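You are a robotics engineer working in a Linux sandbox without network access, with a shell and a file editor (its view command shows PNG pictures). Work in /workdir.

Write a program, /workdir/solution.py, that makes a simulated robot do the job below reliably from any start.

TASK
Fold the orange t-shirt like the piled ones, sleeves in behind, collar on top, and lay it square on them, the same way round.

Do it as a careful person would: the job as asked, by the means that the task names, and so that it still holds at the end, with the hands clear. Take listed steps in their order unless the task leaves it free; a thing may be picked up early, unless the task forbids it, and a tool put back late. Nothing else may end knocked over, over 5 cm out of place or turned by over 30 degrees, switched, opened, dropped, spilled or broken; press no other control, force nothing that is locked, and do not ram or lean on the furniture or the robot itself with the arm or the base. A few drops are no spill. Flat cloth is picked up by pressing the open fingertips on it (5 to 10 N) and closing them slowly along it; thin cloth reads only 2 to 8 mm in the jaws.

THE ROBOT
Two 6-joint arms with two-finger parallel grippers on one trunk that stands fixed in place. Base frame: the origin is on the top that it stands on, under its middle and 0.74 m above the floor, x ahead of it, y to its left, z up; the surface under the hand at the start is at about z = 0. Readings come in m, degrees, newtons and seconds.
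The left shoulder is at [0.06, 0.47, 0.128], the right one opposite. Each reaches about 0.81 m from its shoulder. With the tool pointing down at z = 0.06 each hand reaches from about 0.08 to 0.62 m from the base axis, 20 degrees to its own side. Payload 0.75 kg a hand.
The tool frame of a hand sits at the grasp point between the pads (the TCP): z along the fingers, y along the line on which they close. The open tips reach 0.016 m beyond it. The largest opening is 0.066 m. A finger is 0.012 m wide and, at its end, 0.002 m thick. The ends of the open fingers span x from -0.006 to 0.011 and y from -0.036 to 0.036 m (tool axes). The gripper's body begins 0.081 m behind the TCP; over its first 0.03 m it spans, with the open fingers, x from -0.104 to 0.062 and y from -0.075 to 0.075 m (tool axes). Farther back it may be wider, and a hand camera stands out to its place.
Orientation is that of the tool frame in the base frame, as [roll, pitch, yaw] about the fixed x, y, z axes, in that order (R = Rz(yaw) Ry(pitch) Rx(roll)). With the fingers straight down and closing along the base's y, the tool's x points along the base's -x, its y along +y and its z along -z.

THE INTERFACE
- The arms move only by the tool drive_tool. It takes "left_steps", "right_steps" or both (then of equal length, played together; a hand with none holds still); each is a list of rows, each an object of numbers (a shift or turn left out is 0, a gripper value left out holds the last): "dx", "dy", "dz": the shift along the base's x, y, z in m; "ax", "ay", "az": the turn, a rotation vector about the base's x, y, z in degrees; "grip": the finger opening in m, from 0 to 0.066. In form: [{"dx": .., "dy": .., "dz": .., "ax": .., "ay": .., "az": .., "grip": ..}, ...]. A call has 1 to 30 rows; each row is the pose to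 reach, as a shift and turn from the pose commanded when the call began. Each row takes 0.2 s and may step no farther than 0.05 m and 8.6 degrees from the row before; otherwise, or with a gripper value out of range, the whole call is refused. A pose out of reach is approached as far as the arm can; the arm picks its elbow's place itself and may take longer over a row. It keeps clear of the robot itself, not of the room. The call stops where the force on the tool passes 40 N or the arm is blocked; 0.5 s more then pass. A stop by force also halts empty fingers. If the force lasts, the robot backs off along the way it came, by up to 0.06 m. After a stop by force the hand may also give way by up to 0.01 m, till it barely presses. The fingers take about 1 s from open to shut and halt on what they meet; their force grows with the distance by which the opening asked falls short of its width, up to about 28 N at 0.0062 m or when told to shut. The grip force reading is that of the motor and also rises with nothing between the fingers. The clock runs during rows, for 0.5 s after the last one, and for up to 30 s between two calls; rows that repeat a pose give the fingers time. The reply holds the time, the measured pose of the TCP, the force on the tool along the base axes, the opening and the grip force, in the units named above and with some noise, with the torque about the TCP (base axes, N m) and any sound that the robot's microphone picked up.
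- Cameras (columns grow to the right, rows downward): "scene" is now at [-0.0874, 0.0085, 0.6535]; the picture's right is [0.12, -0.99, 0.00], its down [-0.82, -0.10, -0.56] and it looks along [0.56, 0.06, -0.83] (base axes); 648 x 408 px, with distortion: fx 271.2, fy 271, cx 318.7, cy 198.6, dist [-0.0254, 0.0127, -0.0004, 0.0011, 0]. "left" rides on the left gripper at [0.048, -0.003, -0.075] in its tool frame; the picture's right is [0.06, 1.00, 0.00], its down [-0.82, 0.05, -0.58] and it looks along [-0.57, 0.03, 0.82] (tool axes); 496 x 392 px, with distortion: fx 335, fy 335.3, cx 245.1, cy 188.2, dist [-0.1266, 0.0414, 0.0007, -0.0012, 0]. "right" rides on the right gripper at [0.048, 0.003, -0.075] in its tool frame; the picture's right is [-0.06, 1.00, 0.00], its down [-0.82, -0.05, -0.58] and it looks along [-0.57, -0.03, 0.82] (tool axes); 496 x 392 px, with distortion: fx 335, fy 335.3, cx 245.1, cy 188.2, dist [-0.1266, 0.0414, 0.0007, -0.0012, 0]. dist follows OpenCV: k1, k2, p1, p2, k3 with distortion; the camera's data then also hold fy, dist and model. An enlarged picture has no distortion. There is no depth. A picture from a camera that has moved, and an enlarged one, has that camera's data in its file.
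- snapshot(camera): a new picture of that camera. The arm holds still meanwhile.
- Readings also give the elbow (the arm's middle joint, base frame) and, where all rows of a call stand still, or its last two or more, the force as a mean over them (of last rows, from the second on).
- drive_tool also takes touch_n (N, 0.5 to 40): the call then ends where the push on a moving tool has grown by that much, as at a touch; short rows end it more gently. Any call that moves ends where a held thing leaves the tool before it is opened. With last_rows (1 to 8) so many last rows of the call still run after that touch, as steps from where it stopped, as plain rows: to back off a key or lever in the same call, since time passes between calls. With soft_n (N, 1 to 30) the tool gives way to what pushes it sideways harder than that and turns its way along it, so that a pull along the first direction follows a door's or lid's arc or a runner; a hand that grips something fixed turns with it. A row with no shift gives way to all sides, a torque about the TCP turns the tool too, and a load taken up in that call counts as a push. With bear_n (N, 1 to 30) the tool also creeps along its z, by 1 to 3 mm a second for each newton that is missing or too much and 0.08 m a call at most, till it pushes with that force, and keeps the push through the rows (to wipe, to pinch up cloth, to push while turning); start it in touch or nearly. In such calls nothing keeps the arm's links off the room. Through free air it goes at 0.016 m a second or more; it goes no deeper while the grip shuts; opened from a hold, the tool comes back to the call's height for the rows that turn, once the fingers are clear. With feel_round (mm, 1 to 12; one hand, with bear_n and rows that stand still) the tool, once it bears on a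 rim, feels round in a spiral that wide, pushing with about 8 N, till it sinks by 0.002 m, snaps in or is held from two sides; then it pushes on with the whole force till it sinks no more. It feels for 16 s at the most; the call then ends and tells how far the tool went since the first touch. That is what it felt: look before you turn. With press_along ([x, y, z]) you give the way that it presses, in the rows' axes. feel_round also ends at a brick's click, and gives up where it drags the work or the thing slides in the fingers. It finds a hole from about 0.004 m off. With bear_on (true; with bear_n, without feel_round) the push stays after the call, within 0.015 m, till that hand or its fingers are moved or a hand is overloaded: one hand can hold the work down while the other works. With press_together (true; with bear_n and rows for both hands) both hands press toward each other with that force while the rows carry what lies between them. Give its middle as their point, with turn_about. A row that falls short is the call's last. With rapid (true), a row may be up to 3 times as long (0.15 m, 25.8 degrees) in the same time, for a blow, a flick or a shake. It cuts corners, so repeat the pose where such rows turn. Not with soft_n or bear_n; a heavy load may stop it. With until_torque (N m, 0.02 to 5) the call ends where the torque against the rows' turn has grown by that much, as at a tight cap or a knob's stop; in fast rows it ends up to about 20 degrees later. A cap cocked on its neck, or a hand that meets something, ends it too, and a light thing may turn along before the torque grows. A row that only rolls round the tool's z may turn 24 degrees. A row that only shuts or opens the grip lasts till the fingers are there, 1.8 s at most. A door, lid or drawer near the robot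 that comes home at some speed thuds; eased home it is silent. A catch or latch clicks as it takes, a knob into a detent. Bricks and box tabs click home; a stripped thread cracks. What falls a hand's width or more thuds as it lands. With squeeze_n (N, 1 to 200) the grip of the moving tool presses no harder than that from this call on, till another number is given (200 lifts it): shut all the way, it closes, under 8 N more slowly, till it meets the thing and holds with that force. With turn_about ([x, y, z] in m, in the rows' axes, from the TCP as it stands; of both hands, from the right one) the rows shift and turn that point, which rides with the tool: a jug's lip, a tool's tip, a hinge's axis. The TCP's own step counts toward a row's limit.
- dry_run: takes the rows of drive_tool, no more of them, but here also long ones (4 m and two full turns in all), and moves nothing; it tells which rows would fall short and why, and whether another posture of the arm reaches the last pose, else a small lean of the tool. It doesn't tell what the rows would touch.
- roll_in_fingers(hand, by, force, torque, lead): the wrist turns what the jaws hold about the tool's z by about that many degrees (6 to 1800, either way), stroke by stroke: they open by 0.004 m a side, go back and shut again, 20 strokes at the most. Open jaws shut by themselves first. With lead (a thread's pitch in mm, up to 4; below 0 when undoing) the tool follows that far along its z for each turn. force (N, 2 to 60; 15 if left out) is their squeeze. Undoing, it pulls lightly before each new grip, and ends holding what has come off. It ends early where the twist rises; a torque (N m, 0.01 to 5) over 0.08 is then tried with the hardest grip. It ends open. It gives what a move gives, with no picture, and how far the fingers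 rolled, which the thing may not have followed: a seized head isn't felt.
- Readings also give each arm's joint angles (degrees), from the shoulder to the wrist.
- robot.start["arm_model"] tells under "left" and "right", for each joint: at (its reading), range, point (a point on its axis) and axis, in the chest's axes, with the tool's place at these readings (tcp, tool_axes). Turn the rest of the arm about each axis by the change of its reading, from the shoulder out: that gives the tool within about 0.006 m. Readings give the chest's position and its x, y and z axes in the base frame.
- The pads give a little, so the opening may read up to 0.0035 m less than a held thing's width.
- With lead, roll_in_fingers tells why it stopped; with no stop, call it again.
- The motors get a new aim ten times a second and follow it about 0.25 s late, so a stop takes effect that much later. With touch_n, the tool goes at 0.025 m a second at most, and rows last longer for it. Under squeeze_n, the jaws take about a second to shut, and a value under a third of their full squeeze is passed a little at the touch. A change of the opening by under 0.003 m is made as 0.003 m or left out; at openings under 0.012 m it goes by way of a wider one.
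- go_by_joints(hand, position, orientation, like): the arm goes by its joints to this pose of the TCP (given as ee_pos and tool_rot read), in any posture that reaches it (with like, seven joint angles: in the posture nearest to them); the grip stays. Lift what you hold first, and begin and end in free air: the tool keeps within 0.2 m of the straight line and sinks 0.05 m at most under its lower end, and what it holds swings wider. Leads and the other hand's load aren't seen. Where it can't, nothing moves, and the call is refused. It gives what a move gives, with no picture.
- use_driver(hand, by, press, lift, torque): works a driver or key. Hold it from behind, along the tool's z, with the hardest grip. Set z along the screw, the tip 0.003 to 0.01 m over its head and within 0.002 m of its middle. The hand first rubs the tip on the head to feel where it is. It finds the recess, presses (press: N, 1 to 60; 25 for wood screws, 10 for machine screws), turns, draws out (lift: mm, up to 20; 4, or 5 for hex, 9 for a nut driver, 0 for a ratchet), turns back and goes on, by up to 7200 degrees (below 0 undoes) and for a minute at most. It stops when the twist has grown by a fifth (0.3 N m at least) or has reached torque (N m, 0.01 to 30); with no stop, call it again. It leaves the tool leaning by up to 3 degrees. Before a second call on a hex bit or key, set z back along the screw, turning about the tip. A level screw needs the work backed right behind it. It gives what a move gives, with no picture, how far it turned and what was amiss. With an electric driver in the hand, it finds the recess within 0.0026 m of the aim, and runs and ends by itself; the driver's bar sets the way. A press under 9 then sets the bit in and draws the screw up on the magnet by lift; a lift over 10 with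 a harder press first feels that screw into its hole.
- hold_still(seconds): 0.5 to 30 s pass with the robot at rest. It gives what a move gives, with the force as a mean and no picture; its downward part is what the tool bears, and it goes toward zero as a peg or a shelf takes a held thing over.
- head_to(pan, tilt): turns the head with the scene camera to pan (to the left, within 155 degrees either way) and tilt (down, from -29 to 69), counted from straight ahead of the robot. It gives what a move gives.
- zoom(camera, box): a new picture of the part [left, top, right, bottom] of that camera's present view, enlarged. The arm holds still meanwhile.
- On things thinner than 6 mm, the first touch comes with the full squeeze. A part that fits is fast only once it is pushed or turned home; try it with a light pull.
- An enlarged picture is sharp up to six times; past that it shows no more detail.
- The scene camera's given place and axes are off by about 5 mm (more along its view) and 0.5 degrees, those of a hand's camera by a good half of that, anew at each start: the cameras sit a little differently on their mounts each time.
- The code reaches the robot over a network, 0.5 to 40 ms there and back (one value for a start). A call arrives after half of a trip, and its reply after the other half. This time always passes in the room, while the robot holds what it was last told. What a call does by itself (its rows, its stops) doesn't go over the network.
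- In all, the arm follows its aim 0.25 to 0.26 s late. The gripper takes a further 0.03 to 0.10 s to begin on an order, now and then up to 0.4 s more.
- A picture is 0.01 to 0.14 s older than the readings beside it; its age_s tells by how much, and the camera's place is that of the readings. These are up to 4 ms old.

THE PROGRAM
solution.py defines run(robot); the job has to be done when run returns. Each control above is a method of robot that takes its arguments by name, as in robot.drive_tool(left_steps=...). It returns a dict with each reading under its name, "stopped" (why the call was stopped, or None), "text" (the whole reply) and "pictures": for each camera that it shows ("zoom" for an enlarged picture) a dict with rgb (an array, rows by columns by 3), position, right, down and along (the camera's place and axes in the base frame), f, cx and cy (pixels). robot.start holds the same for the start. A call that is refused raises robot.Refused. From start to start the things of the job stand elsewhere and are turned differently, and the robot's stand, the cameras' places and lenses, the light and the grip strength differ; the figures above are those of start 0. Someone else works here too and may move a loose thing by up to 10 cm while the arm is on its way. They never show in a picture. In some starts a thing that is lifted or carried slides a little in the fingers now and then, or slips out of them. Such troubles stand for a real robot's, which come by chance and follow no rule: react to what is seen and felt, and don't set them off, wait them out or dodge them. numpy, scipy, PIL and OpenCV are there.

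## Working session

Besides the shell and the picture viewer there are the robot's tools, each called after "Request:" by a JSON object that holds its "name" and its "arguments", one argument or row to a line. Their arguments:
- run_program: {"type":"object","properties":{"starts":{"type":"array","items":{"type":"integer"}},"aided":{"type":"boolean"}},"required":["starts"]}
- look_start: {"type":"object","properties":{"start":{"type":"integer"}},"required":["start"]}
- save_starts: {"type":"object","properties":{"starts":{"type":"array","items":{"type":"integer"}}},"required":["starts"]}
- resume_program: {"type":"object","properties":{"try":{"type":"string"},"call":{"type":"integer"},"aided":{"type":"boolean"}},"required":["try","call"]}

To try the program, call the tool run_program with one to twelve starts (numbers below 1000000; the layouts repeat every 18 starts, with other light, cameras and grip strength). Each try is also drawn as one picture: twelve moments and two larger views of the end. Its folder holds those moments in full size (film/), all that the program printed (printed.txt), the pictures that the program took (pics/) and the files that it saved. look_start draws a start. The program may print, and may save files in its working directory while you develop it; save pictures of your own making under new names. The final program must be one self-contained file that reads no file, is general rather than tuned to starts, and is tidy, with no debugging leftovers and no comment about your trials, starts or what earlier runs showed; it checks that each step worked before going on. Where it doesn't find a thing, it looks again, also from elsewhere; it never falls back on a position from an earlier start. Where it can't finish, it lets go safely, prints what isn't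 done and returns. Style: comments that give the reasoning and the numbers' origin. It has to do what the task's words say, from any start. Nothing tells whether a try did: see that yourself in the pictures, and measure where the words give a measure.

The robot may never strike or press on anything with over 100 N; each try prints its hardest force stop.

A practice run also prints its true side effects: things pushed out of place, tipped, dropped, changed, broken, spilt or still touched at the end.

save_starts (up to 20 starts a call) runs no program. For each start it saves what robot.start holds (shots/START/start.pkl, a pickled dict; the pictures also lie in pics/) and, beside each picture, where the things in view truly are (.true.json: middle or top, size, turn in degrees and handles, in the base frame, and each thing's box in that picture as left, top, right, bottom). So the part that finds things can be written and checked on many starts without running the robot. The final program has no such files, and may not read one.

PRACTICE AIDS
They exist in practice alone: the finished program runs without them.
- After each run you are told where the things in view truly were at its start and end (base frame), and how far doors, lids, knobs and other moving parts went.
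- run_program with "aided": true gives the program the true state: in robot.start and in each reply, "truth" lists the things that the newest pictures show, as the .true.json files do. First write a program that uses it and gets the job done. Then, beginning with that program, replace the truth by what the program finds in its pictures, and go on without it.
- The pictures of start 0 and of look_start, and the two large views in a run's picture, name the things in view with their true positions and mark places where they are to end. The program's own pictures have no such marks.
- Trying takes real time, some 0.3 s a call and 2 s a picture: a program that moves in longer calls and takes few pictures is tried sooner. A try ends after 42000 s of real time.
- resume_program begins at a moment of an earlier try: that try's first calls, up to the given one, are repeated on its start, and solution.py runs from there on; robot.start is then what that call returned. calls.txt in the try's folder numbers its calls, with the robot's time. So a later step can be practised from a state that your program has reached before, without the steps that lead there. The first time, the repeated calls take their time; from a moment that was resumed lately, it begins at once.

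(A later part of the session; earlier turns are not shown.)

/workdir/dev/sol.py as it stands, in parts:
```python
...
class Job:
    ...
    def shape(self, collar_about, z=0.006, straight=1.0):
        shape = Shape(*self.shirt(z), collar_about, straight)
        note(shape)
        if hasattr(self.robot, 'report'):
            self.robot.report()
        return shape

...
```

View /workdir/view/t.png

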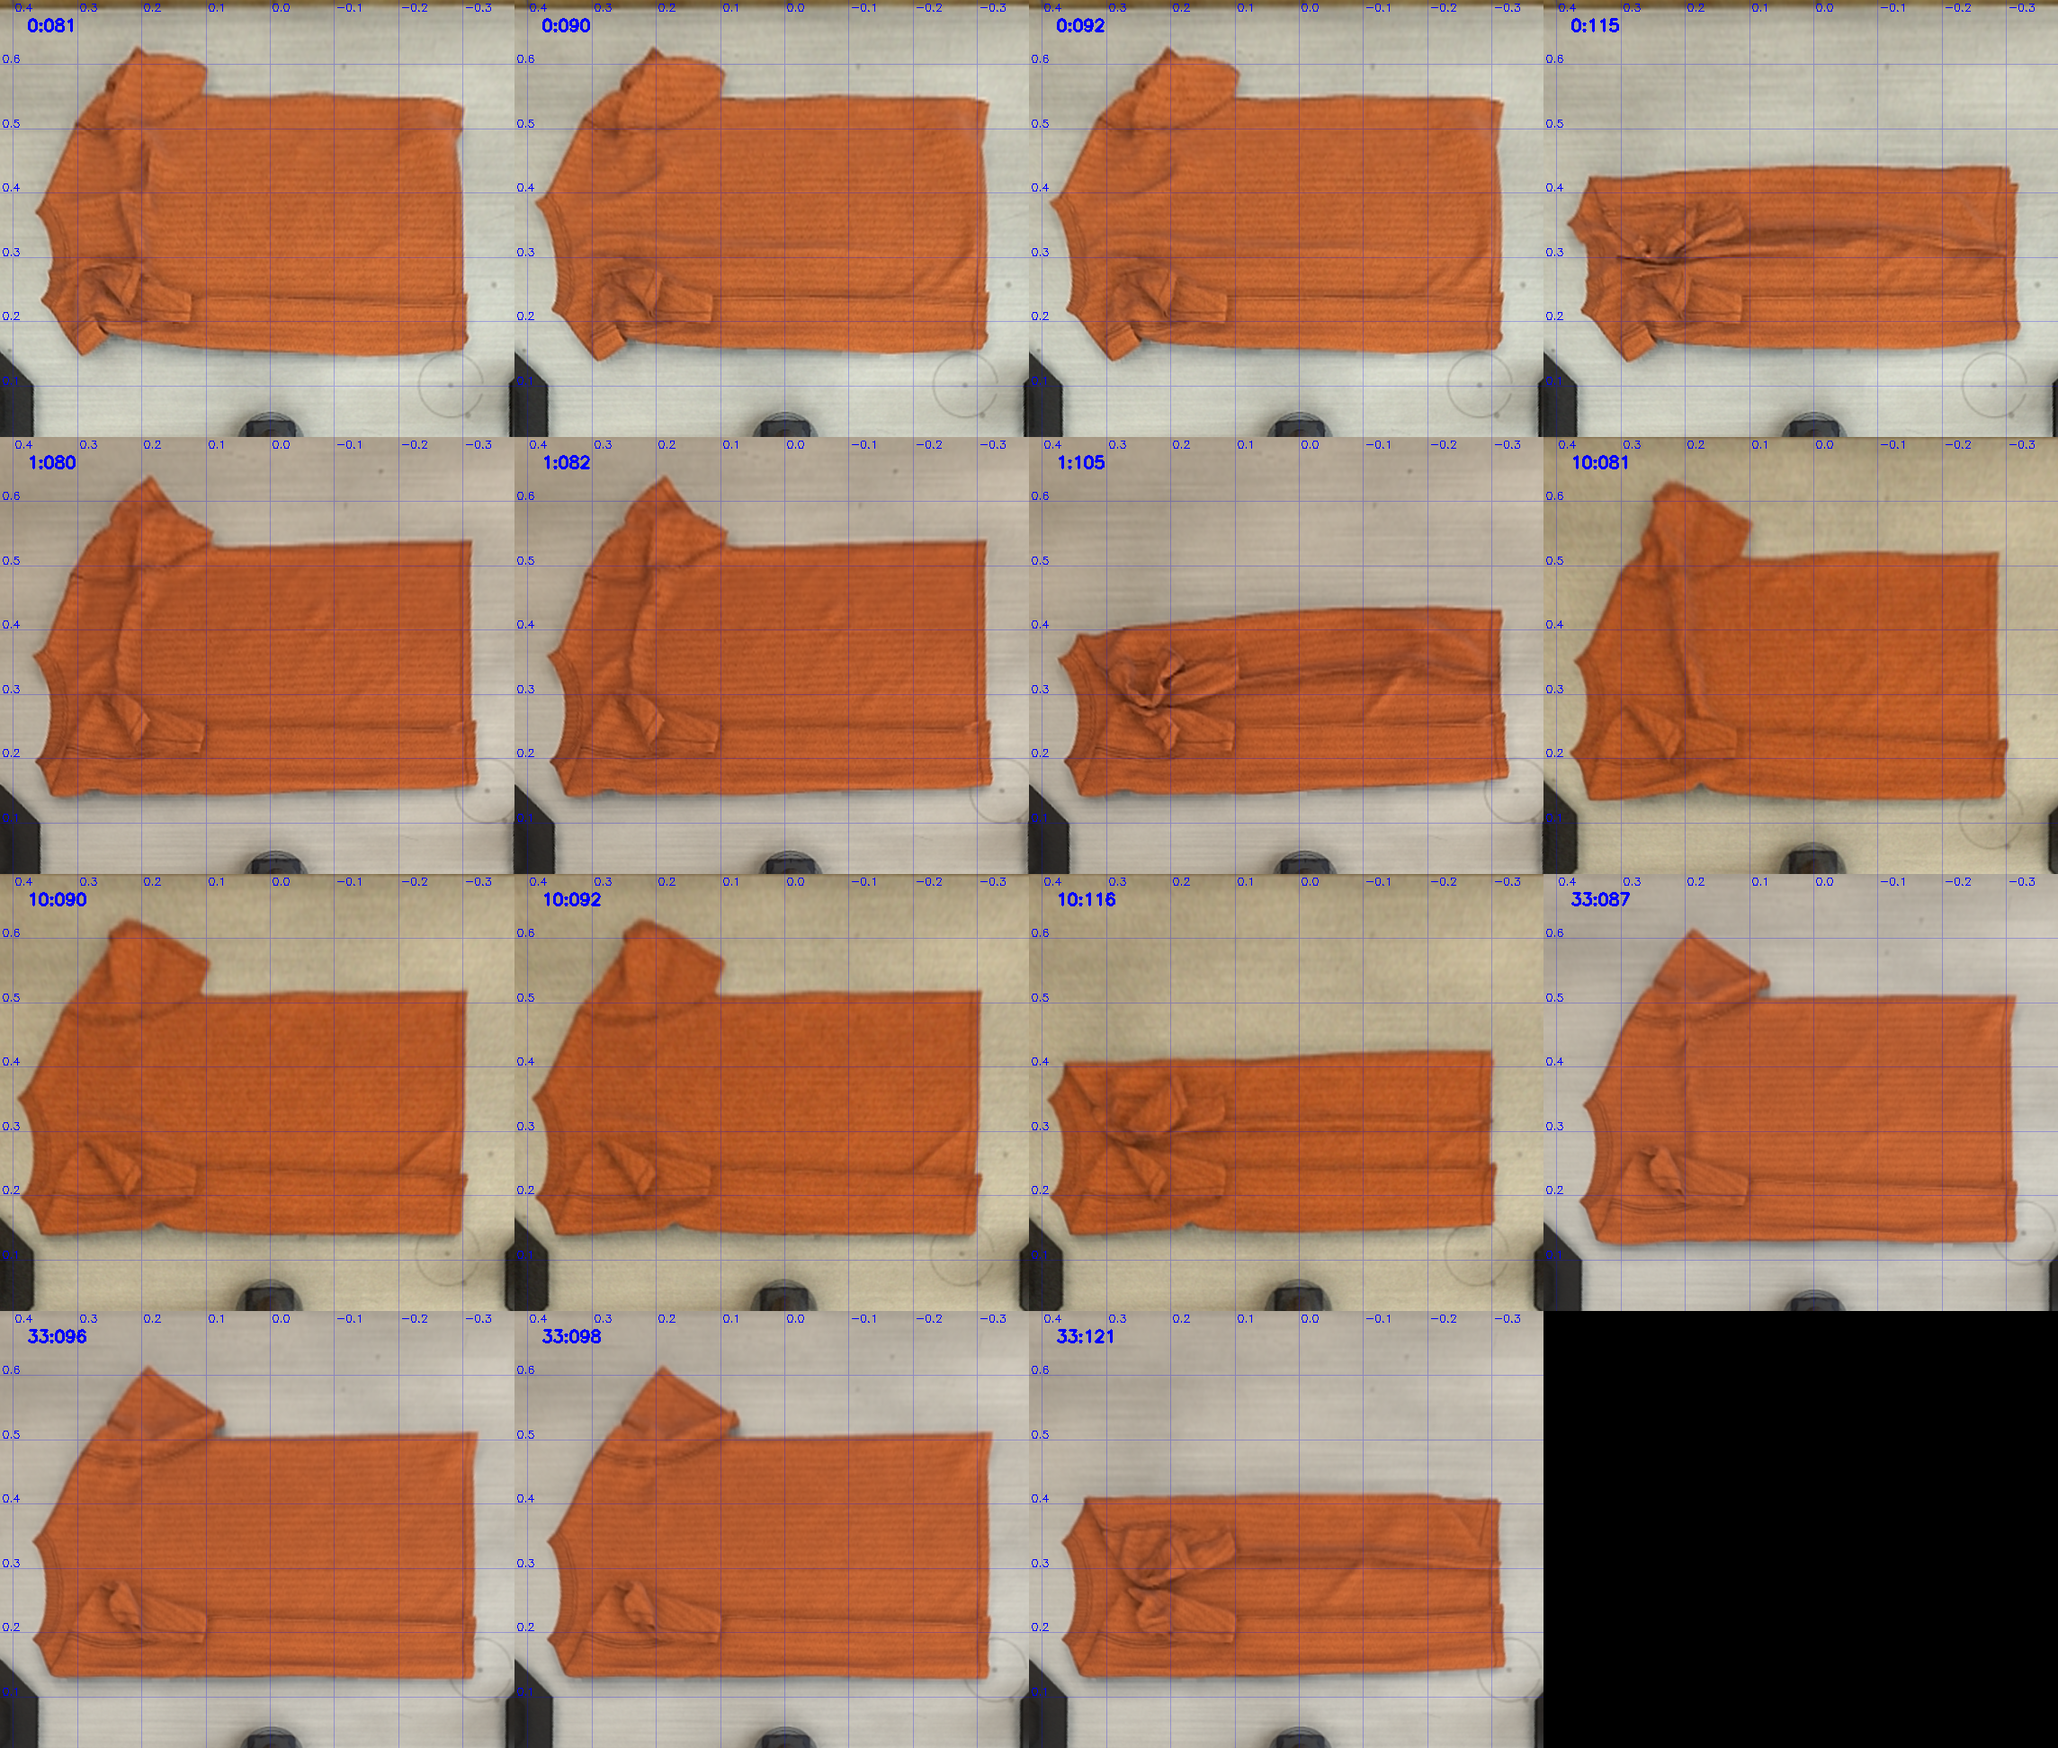

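```bash
cd /workdir; cat dev/ph.py; python dev/ph.py 018 all 420 'shorten_sleeve|first_side' scene - ; grep -n -E "shorten|first_side|aim|far " runs/018_start0/log.txt | cut -c1-200 | head -50
```

```text
import sys,glob,re,cv2,numpy as np
# ph.py runno starts|all width step cams [box x0,y0,x1,y1]: per start, the pictures taken right after calls of that step
no=sys.argv[1]; runs=sorted(glob.glob(f'/workdir/runs/{no}_*'),key=lambda r:int(re.findall(r'start(\d+)',r)[0]))
if sys.argv[2]!='all': runs=[r for r in runs if re.findall(r'start(\d+)',r)[0] in sys.argv[2].split(',')]
w=int(sys.argv[3]); rows=[]; box=[int(v) for v in sys.argv[6].split(',')] if len(sys.argv)>6 and sys.argv[6]!='-' else None
pick=[int(v) for v in sys.argv[7].split(',')] if len(sys.argv)>7 else None
per=int(sys.argv[8]) if len(sys.argv)>8 else 1
for r in runs:
    fs=[f for f in sorted(glob.glob(r+'/pics/*.png')) if not f.split('/')[-1].startswith('000')]; k=-1; last=''; sel=[]
    for l in open(r+'/log.txt'):
        m=re.match(r'\s*\d+ (\S+)\s+t=',l)
        if m: last=m[1]
        m=re.match(r'\s*\d+   \[(\w+)\]',l)
        if m:
            k+=1
            if re.search(sys.argv[4],last) and m[1] in sys.argv[5]: sel.append(fs[k])
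    if pick: sel=[sel[i] for i in pick if -len(sel)<=i<len(sel)]
    ims=[]
    for f in sel:
        im=cv2.imread(f)
        if box and 'scene' in f: im=im[box[1]:box[3],box[0]:box[2]]
        h=int(w*(0.66 if not box else (box[3]-box[1])/(box[2]-box[0]))); s=min(w/im.shape[1],h/im.shape[0]); im=cv2.resize(im,None,fx=s,fy=s,interpolation=cv2.INTER_AREA if s<1 else cv2.INTER_CUBIC)[:h,:w]
        im=cv2.copyMakeBorder(im,0,h-im.shape[0],0,w-im.shape[1],0); cv2.putText(im,re.findall(r'start(\d+)',r)[0]+':'+f.split('/')[-1][:3],(3,14),0,0.5,(255,0,0),2); ims.append(im)
    if ims: rows.append(np.hstack(ims))
rows=[np.hstack(rows[i:i+per]) for i in range(0,len(rows),per)]
W=max(r.shape[1] for r in rows)
cv2.imwrite('/workdir/view/g.png',np.vstack([cv2.copyMakeBorder(r,0,0,0,W-r.shape[1],0) for r in rows]))
18: 16 grasp.aim              t=23.8 (272s) L [314 -40 134] Fz 0.6 w 66.1/0 
21:  far left 0.016 0.004
22: 19 grasp.aim              t=25.2 (277s) L [318 -94  53] Fz -0.8 w 66.1/0 
24:  aim left near -0.003 tilt 1.7 along 0.018
32: 27 grasp.aim              t=35.4 (544s) R [289 -85 151] Fz -1.0 w 66.1/0 
34:  far right 0.016 0.013
35: 29 grasp.aim              t=36.5 (575s) R [289 -86  60] Fz 1.4 w 66.1/0 
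37:  aim right near -0.004 tilt 2.3 along 0.021
44: 37 shorten_sleeve.carry   t=47.3 (960s) L [528 218 467] Fz -4.1 w 2.0/28 | R [ 528 -282  537] Fz -1.3 w 2.2/28 
46: 39 shorten_sleeve.carry   t=51.1 (1081s) L [177 227  52] Fz 1.1 w 1.8/28 | R [ 207 -288  121] Fz -0.1 w 2.0/28 
47: 40 first_side.shorten_sleeve t=52.3 (1114s) L [177 227  50] Fz 0.4 w 34.7/0 
48: 41 first_side.shorten_sleeve t=53.2 (1141s) L [176 230 108] Fz -2.0 w 34.7/0 
49: 42 first_side.shorten_sleeve t=54.6 (1178s) L [295 241 181] Fz -1.1 w 65.9/0 
53: 45 grasp.aim              t=55.4 (1205s) L [264 251 156] Fz 0.7 w 65.9/0 
55:  far left None 0.002
56: 47 grasp.aim              t=56.7 (1235s) L [257 252  60] Fz 1.1 w 65.9/0 
58:  aim left near -0.0 tilt 0.0 along None
64: 54 shorten_sleeve.grasp   t=63.6 (1411s) L [242 241  18] Fz 7.9 w 4.0/28 
66: 56 first_side.carry       t=69.6 (1569s) L [571 256 640] Fz -2.3 w 3.4/28 | R [ 568 -283  588] Fz -3.0 w 1.8/28 
68: 60 first_side.carry       t=76.9 (1721s) L [ 77 261 200] Fz 0.5 w 2.9/28 | R [ 140 -290  162] Fz 1.2 w 1.6/28 
70: 62 first_side.carry       t=79.1 (1899s) L [202 265  40] Fz 0.0 w 2.9/28 | R [ 193 -289   42] Fz 1.6 w 1.6/28 
78: 65 first_side.carry       t=80.9 (2038s) L [277 255  32] Fz 0.5 w 2.9/28 | R [ 221 -292   30] Fz 0.4 w 1.6/28 
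80: 67 first_side.release     t=82.0 (2129s) L [279 256  32] Fz 0.6 w 34.7/0 | R [ 222 -292   30] Fz 0.4 w 34.7/0 
81: 68 first_side.release     t=83.0 (2177s) L [303 255  84] Fz -2.2 w 34.7/0 | R [ 224 -291   91] Fz -1.7 w 34.7/0 
98: 82 grasp.aim              t=102.6 (2388s) L [560 274 155] Fz -0.9 w 66.1/0 | R [ 546 -321  150] Fz -1.5 w 65.9/0 
101:  far left None -0.017
103:  far right 0.005 -0.023
104: 86 grasp.aim              t=104.1 (2393s) L [558 243  62] Fz 0.0 w 66.1/0 | R [ 522 -301   53] Fz 0.0 w 65.9/0 
106:  aim left near 0.003 tilt -1.7 along None
108:  aim right near 0.009 tilt -5.2 along 0.025
```

View /workdir/view/g.png

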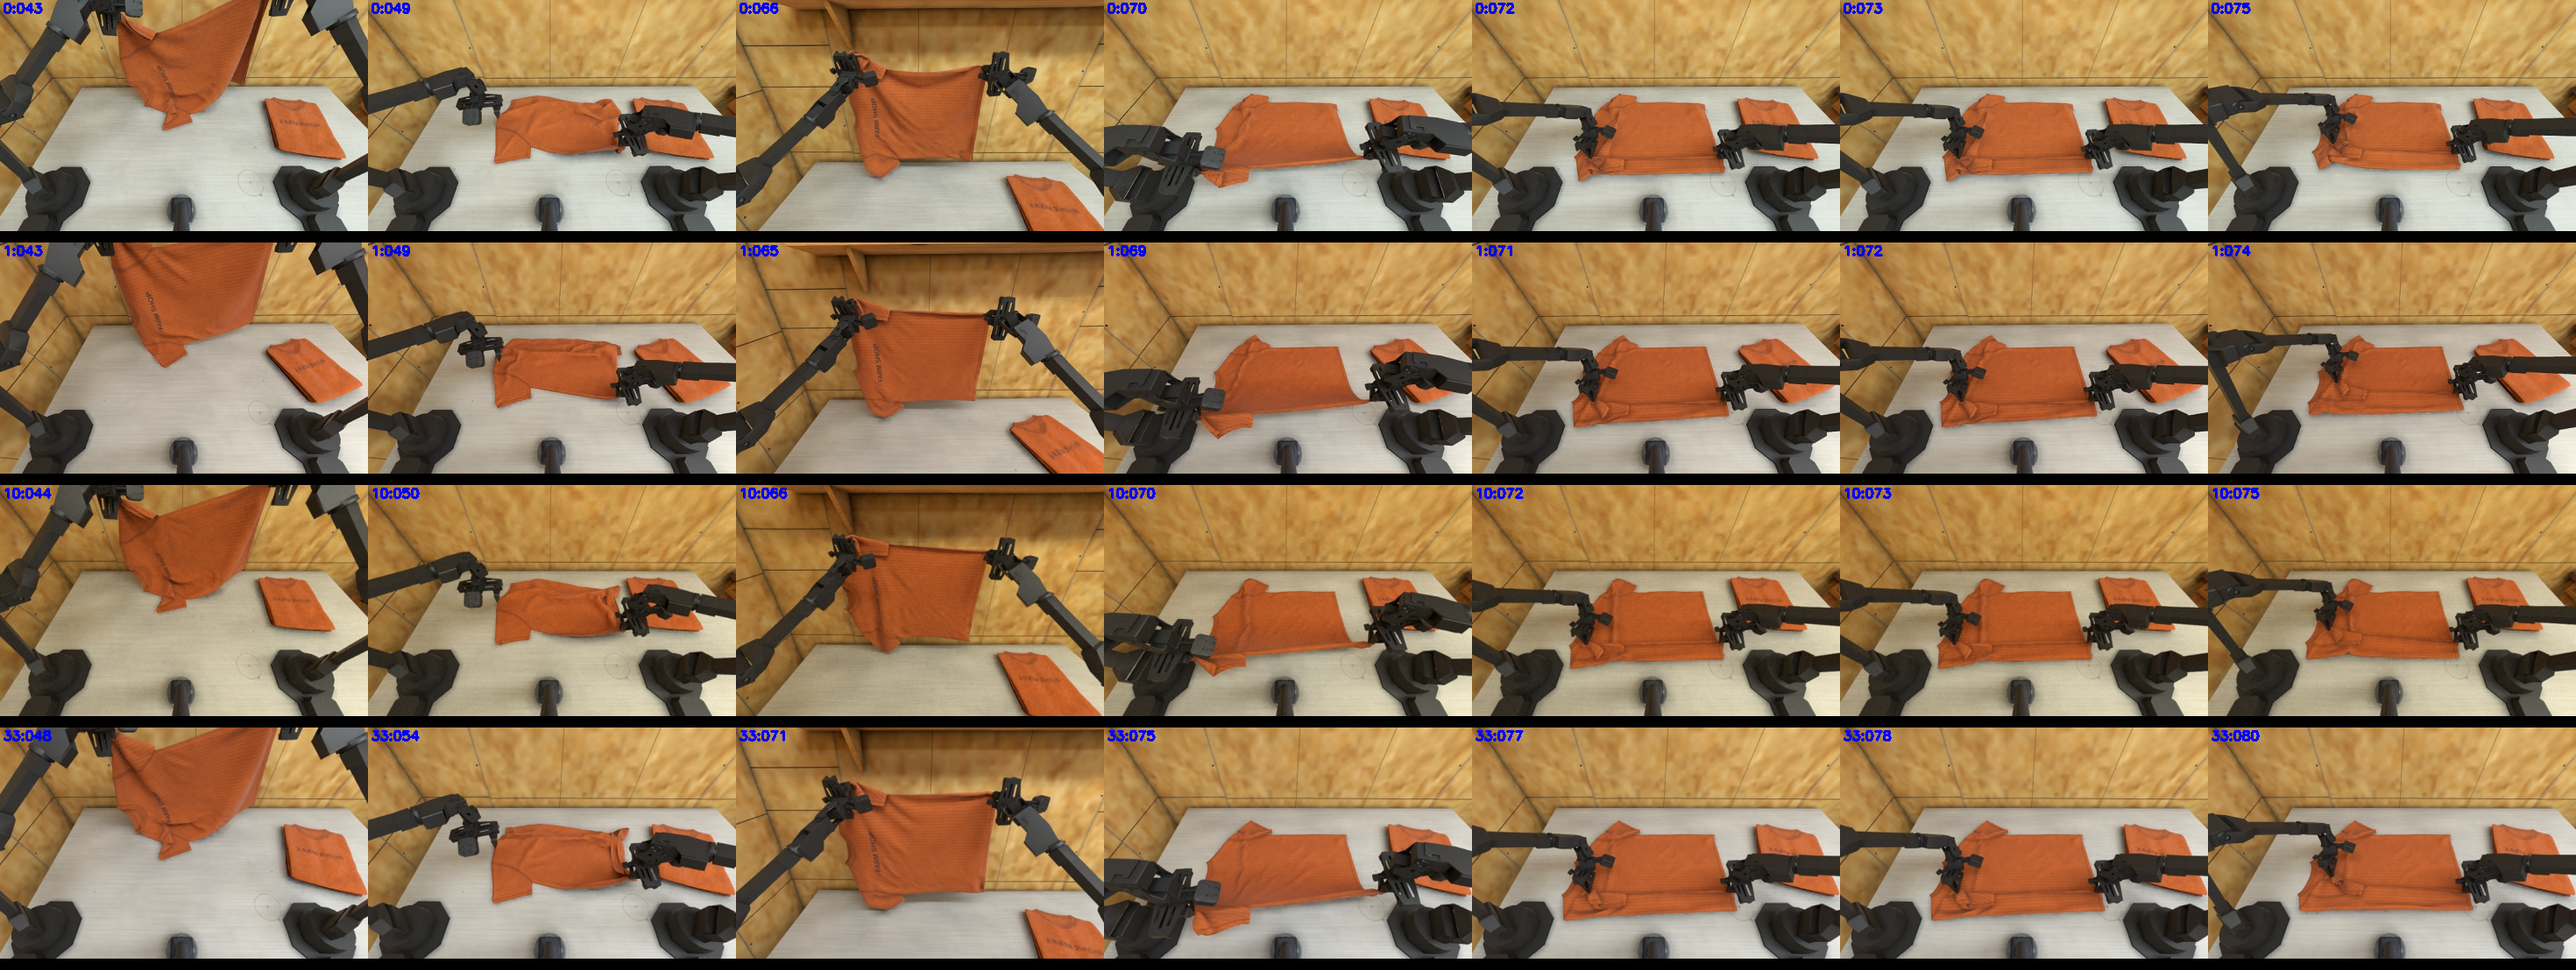

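```bash
cd /workdir; python dev/ph.py 018 all 640 'first_side' scene 130,70,470,330 1,2,3 1
```

```text
(no output)
```

View /workdir/view/g.png

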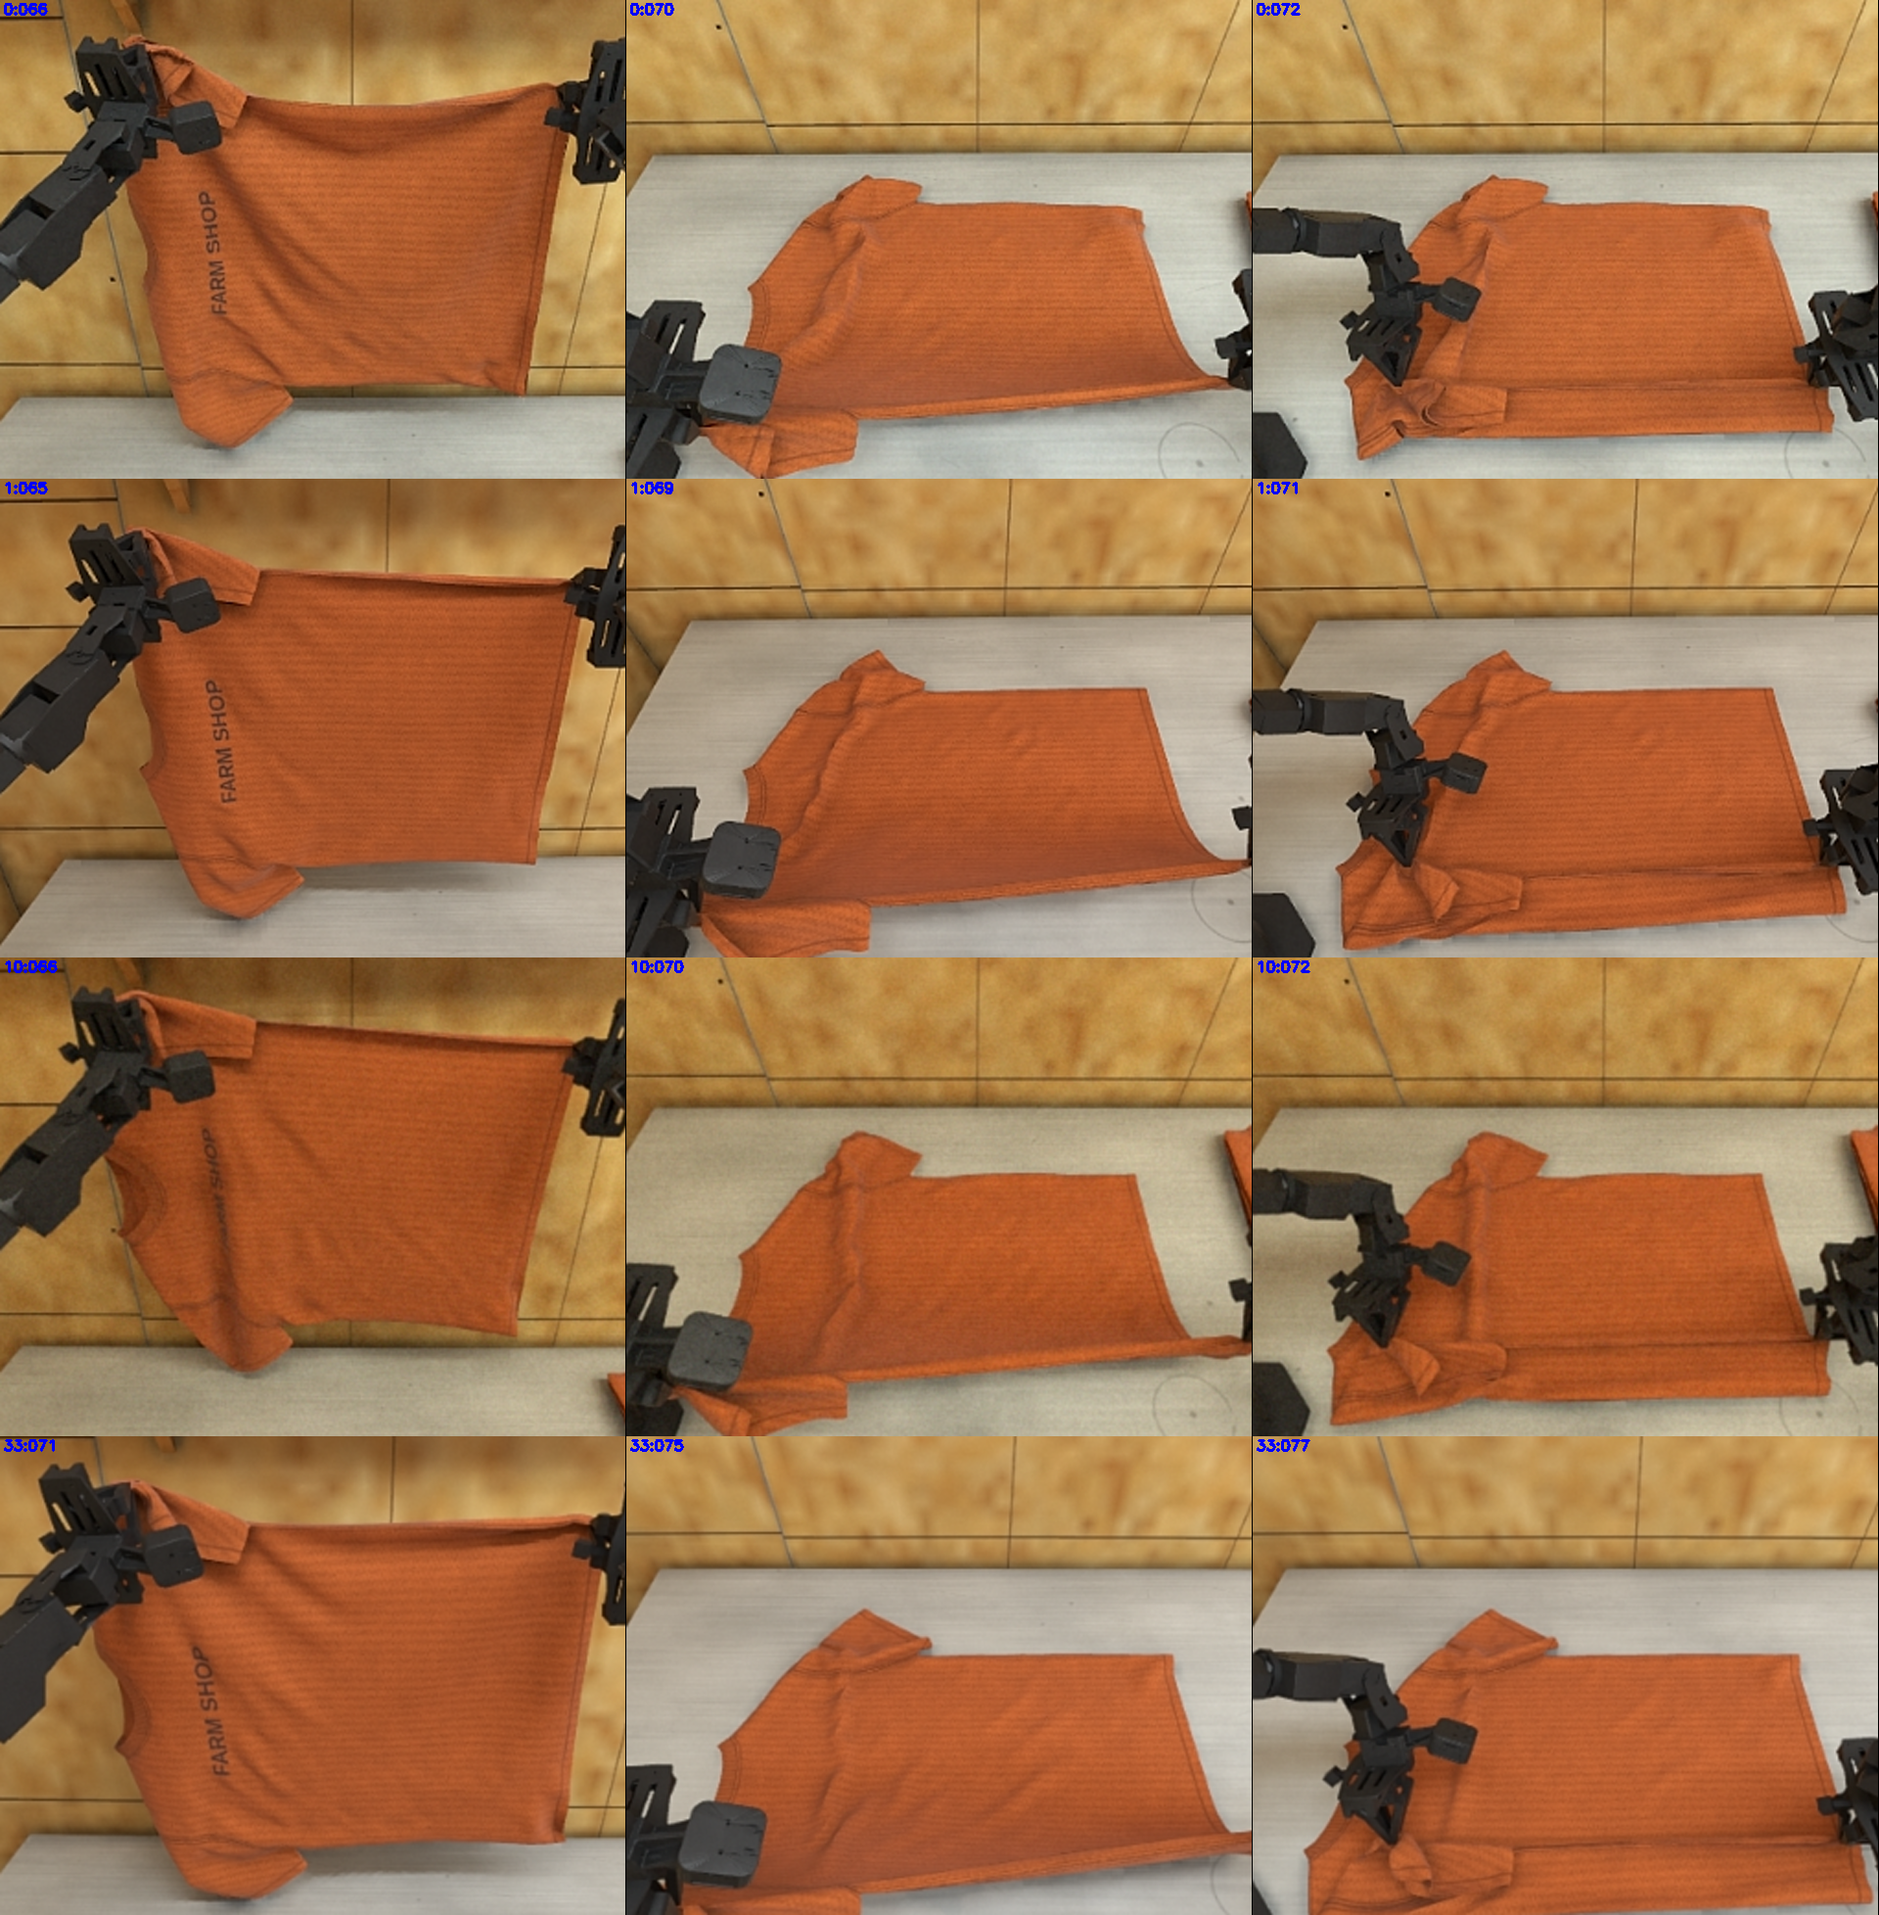

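```bash
cd /workdir; python dev/ph.py 017 all 340 'first_side.carry' scene 150,70,400,330 1,3 3; grep "  head" runs/018_*/log.txt | cut -c1-900
```

```text
runs/018_start0/log.txt:  head [[0.106, 0.109, 0.112, 0.115, 0.118, 0.121, 0.124, 0.127, 0.13, 0.133, 0.136, 0.139, 0.142, 0.145, 0.148, 0.151, 0.154, 0.157, 0.16, 0.163, 0.166, 0.169, 0.172, 0.175, 0.178, 0.181, 0.184, 0.187, 0.19, 0.193, 0.196, 0.199, 0.202, 0.205, 0.208, 0.211, 0.214, 0.217, 0.22, 0.223, 0.226, 0.229, 0.232, 0.235, 0.238, 0.241], [0.305, 0.306, 0.309, 0.309, 0.31, 0.31, 0.313, 0.314, 0.314, 0.317, 0.317, 0.321, 0.321, 0.322, 0.322, 0.325, 0.326, 0.329, 0.329, 0.33, 0.33, 0.333, 0.333, 0.334, 0.334, 0.337, 0.338, 0.341, 0.341, 0.345, 0.345, 0.349, 0.35, 0.354, 0.354, 0.354, 0.353, 0.35, 0.349, 0.346, 0.346, 0.345, 0.345, 0.342, 0.342, 0.342]]
runs/018_start1/log.txt:  head [[0.1, 0.103, 0.106, 0.109, 0.112, 0.115, 0.118, 0.121, 0.124, 0.127, 0.13, 0.133, 0.136, 0.139, 0.142, 0.145, 0.148, 0.151, 0.154, 0.157, 0.16, 0.163, 0.166, 0.169, 0.172, 0.175, 0.178, 0.181, 0.184, 0.187, 0.19, 0.193, 0.196, 0.199, 0.202, 0.205, 0.208, 0.211, 0.214, 0.217, 0.22, 0.223, 0.226, 0.229, 0.232, 0.235, 0.238, 0.241], [0.325, 0.325, 0.326, 0.329, 0.329, 0.33, 0.333, 0.333, 0.334, 0.334, 0.337, 0.338, 0.338, 0.338, 0.341, 0.341, 0.342, 0.342, 0.345, 0.345, 0.346, 0.346, 0.349, 0.349, 0.35, 0.353, 0.353, 0.354, 0.357, 0.358, 0.361, 0.365, 0.365, 0.365, 0.362, 0.357, 0.354, 0.35, 0.35, 0.346, 0.346, 0.345, 0.345, 0.345, 0.342, 0.342, 0.341, 0.335]]
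runs/018_start10/log.txt:  head [[0.1, 0.103, 0.106, 0.109, 0.112, 0.115, 0.118, 0.121, 0.124, 0.127, 0.13, 0.133, 0.136, 0.139, 0.142, 0.145, 0.148, 0.151, 0.154, 0.157, 0.16, 0.163, 0.166, 0.169, 0.172, 0.175, 0.178, 0.181, 0.184, 0.187, 0.19, 0.193, 0.196, 0.199, 0.202, 0.205, 0.208, 0.211, 0.214, 0.217, 0.22, 0.223, 0.226, 0.229, 0.232], [0.337, 0.338, 0.338, 0.338, 0.341, 0.341, 0.342, 0.342, 0.345, 0.345, 0.345, 0.346, 0.346, 0.349, 0.35, 0.35, 0.35, 0.353, 0.353, 0.354, 0.354, 0.354, 0.354, 0.357, 0.358, 0.361, 0.362, 0.365, 0.366, 0.37, 0.373, 0.373, 0.373, 0.369, 0.366, 0.365, 0.362, 0.361, 0.361, 0.358, 0.358, 0.357, 0.357, 0.354, 0.355]]
runs/018_start33/log.txt:  head [[0.1, 0.103, 0.106, 0.109, 0.112, 0.115, 0.118, 0.121, 0.124, 0.127, 0.13, 0.133, 0.136, 0.139, 0.142, 0.145, 0.148, 0.151, 0.154, 0.157, 0.16, 0.163, 0.166, 0.169, 0.172, 0.175, 0.178, 0.181, 0.184, 0.187, 0.19, 0.193, 0.196, 0.199, 0.202, 0.205, 0.208, 0.211, 0.214, 0.217, 0.22, 0.223, 0.226, 0.229, 0.232, 0.235, 0.238, 0.241, 0.244], [0.326, 0.329, 0.329, 0.33, 0.33, 0.333, 0.334, 0.334, 0.337, 0.337, 0.338, 0.338, 0.341, 0.341, 0.342, 0.342, 0.345, 0.345, 0.346, 0.346, 0.349, 0.349, 0.35, 0.35, 0.353, 0.354, 0.354, 0.358, 0.361, 0.361, 0.361, 0.357, 0.357, 0.353, 0.353, 0.35, 0.349, 0.349, 0.346, 0.346, 0.345, 0.345, 0.342, 0.342, 0.342, 0.341, 0.341, 0.341, 0.341]]
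```

View /workdir/view/g.png

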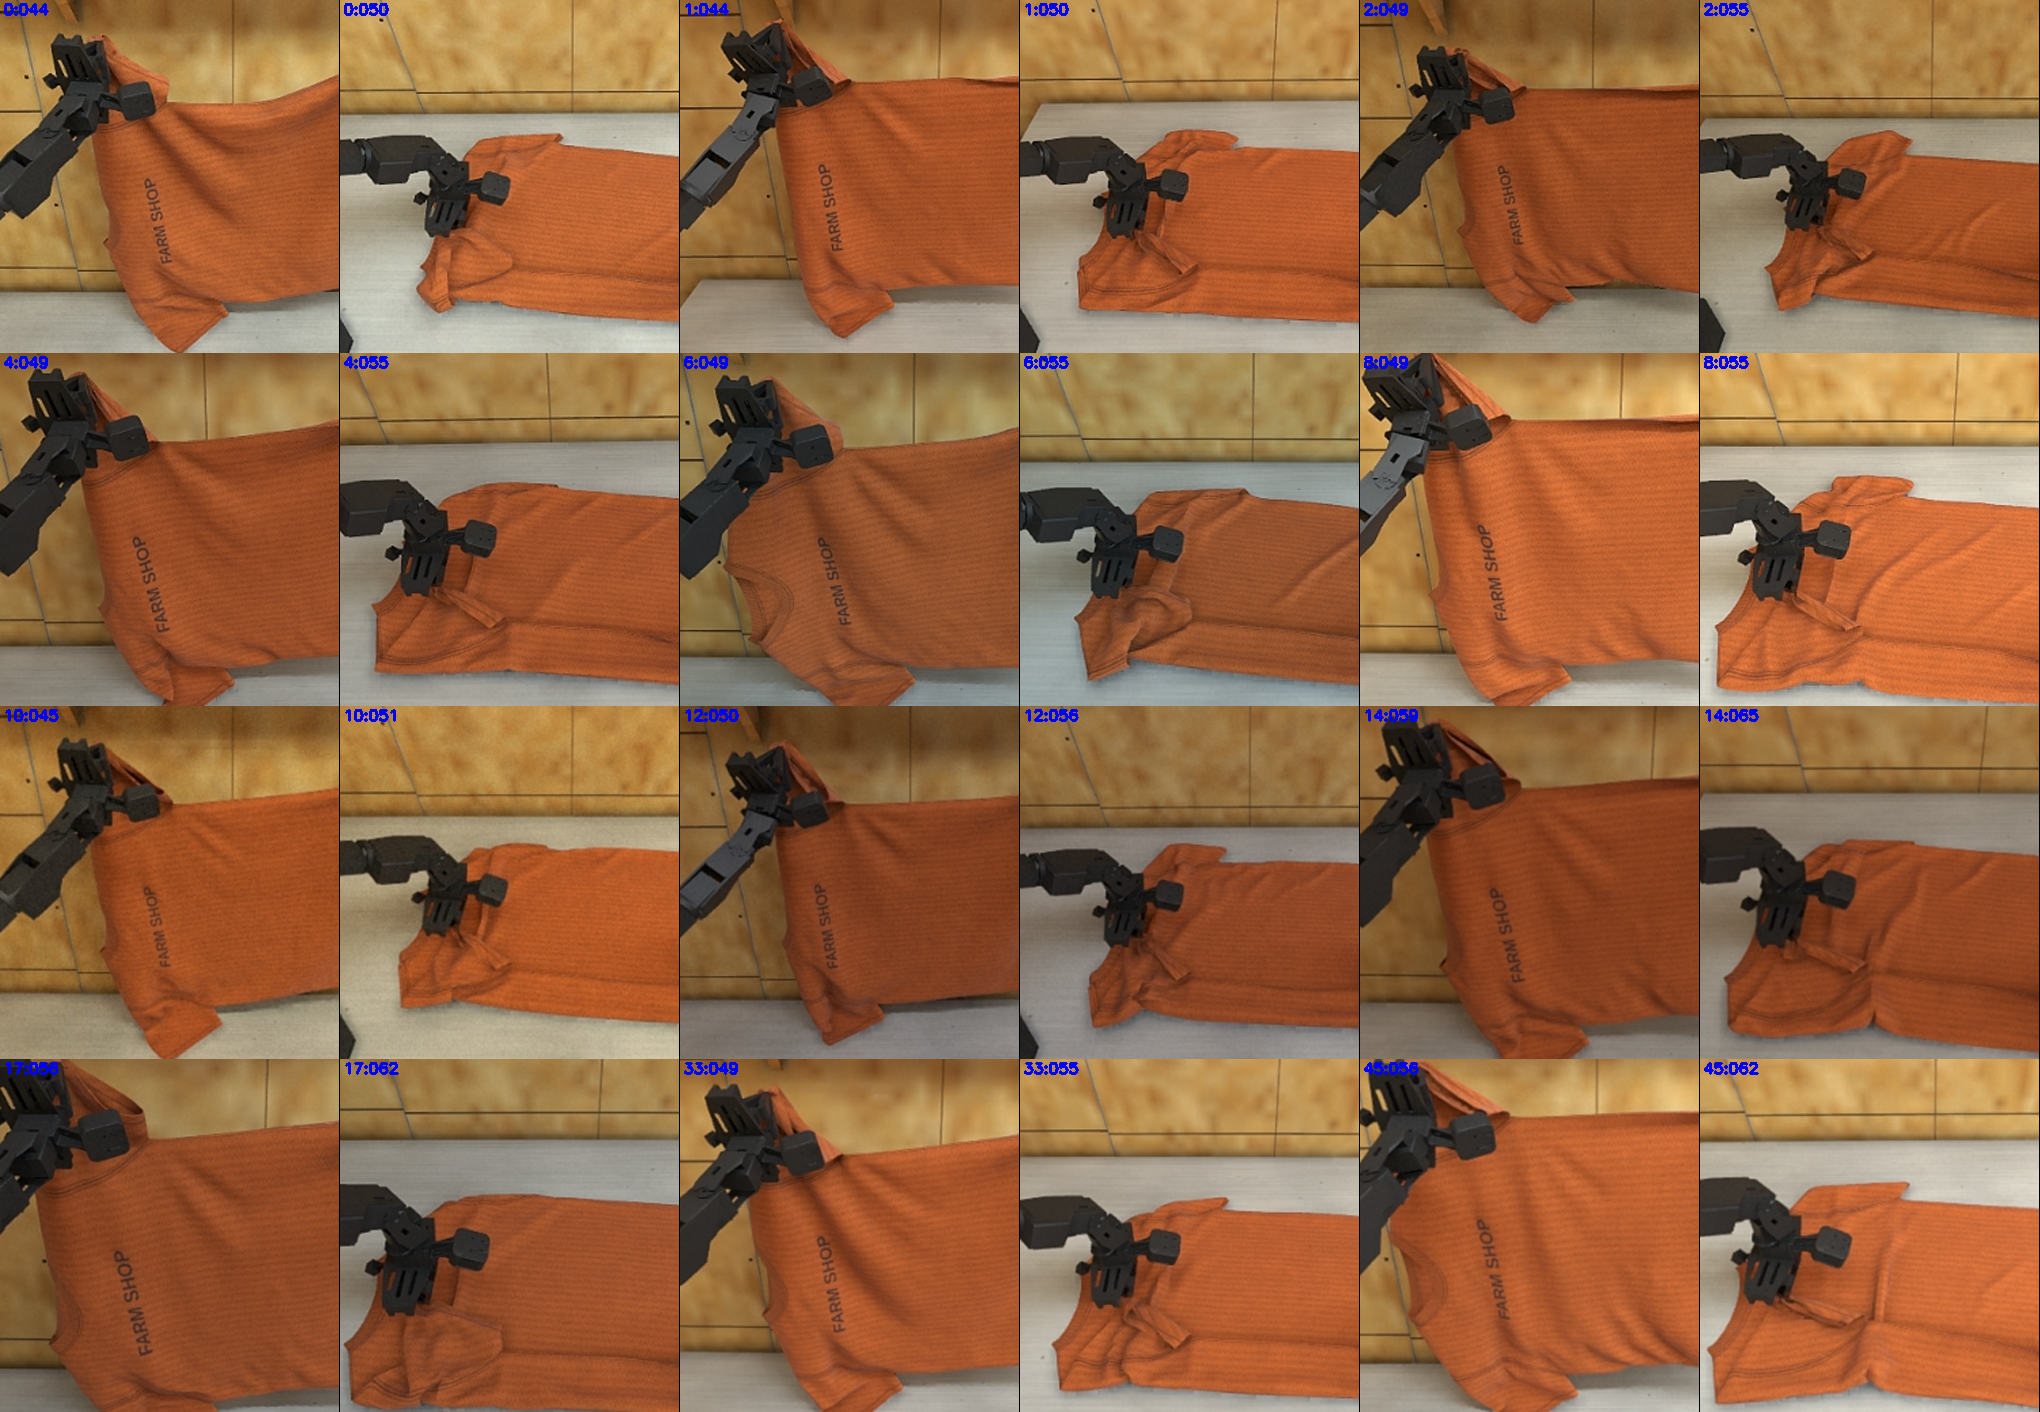

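```bash
cd /workdir; python dev/after.py 018 all 4 0.0007 0.1 0.46 0.05 0.42 -1; cp view/t.png view/t1.png;  python dev/ph.py 018 all 480 'second_side' scene,left 150,130,400,330; python - <<'E'
import cv2,numpy as np
a=cv2.imread('/workdir/view/t1.png'); b=cv2.imread('/workdir/view/g.png'); W=max(a.shape[1],b.shape[1])
p=lambda i:cv2.copyMakeBorder(i,0,0,0,W-i.shape[1],0)
cv2.imwrite('/workdir/view/g.png',np.vstack([p(a),p(b)]))
E
```

```text
(no output)
```

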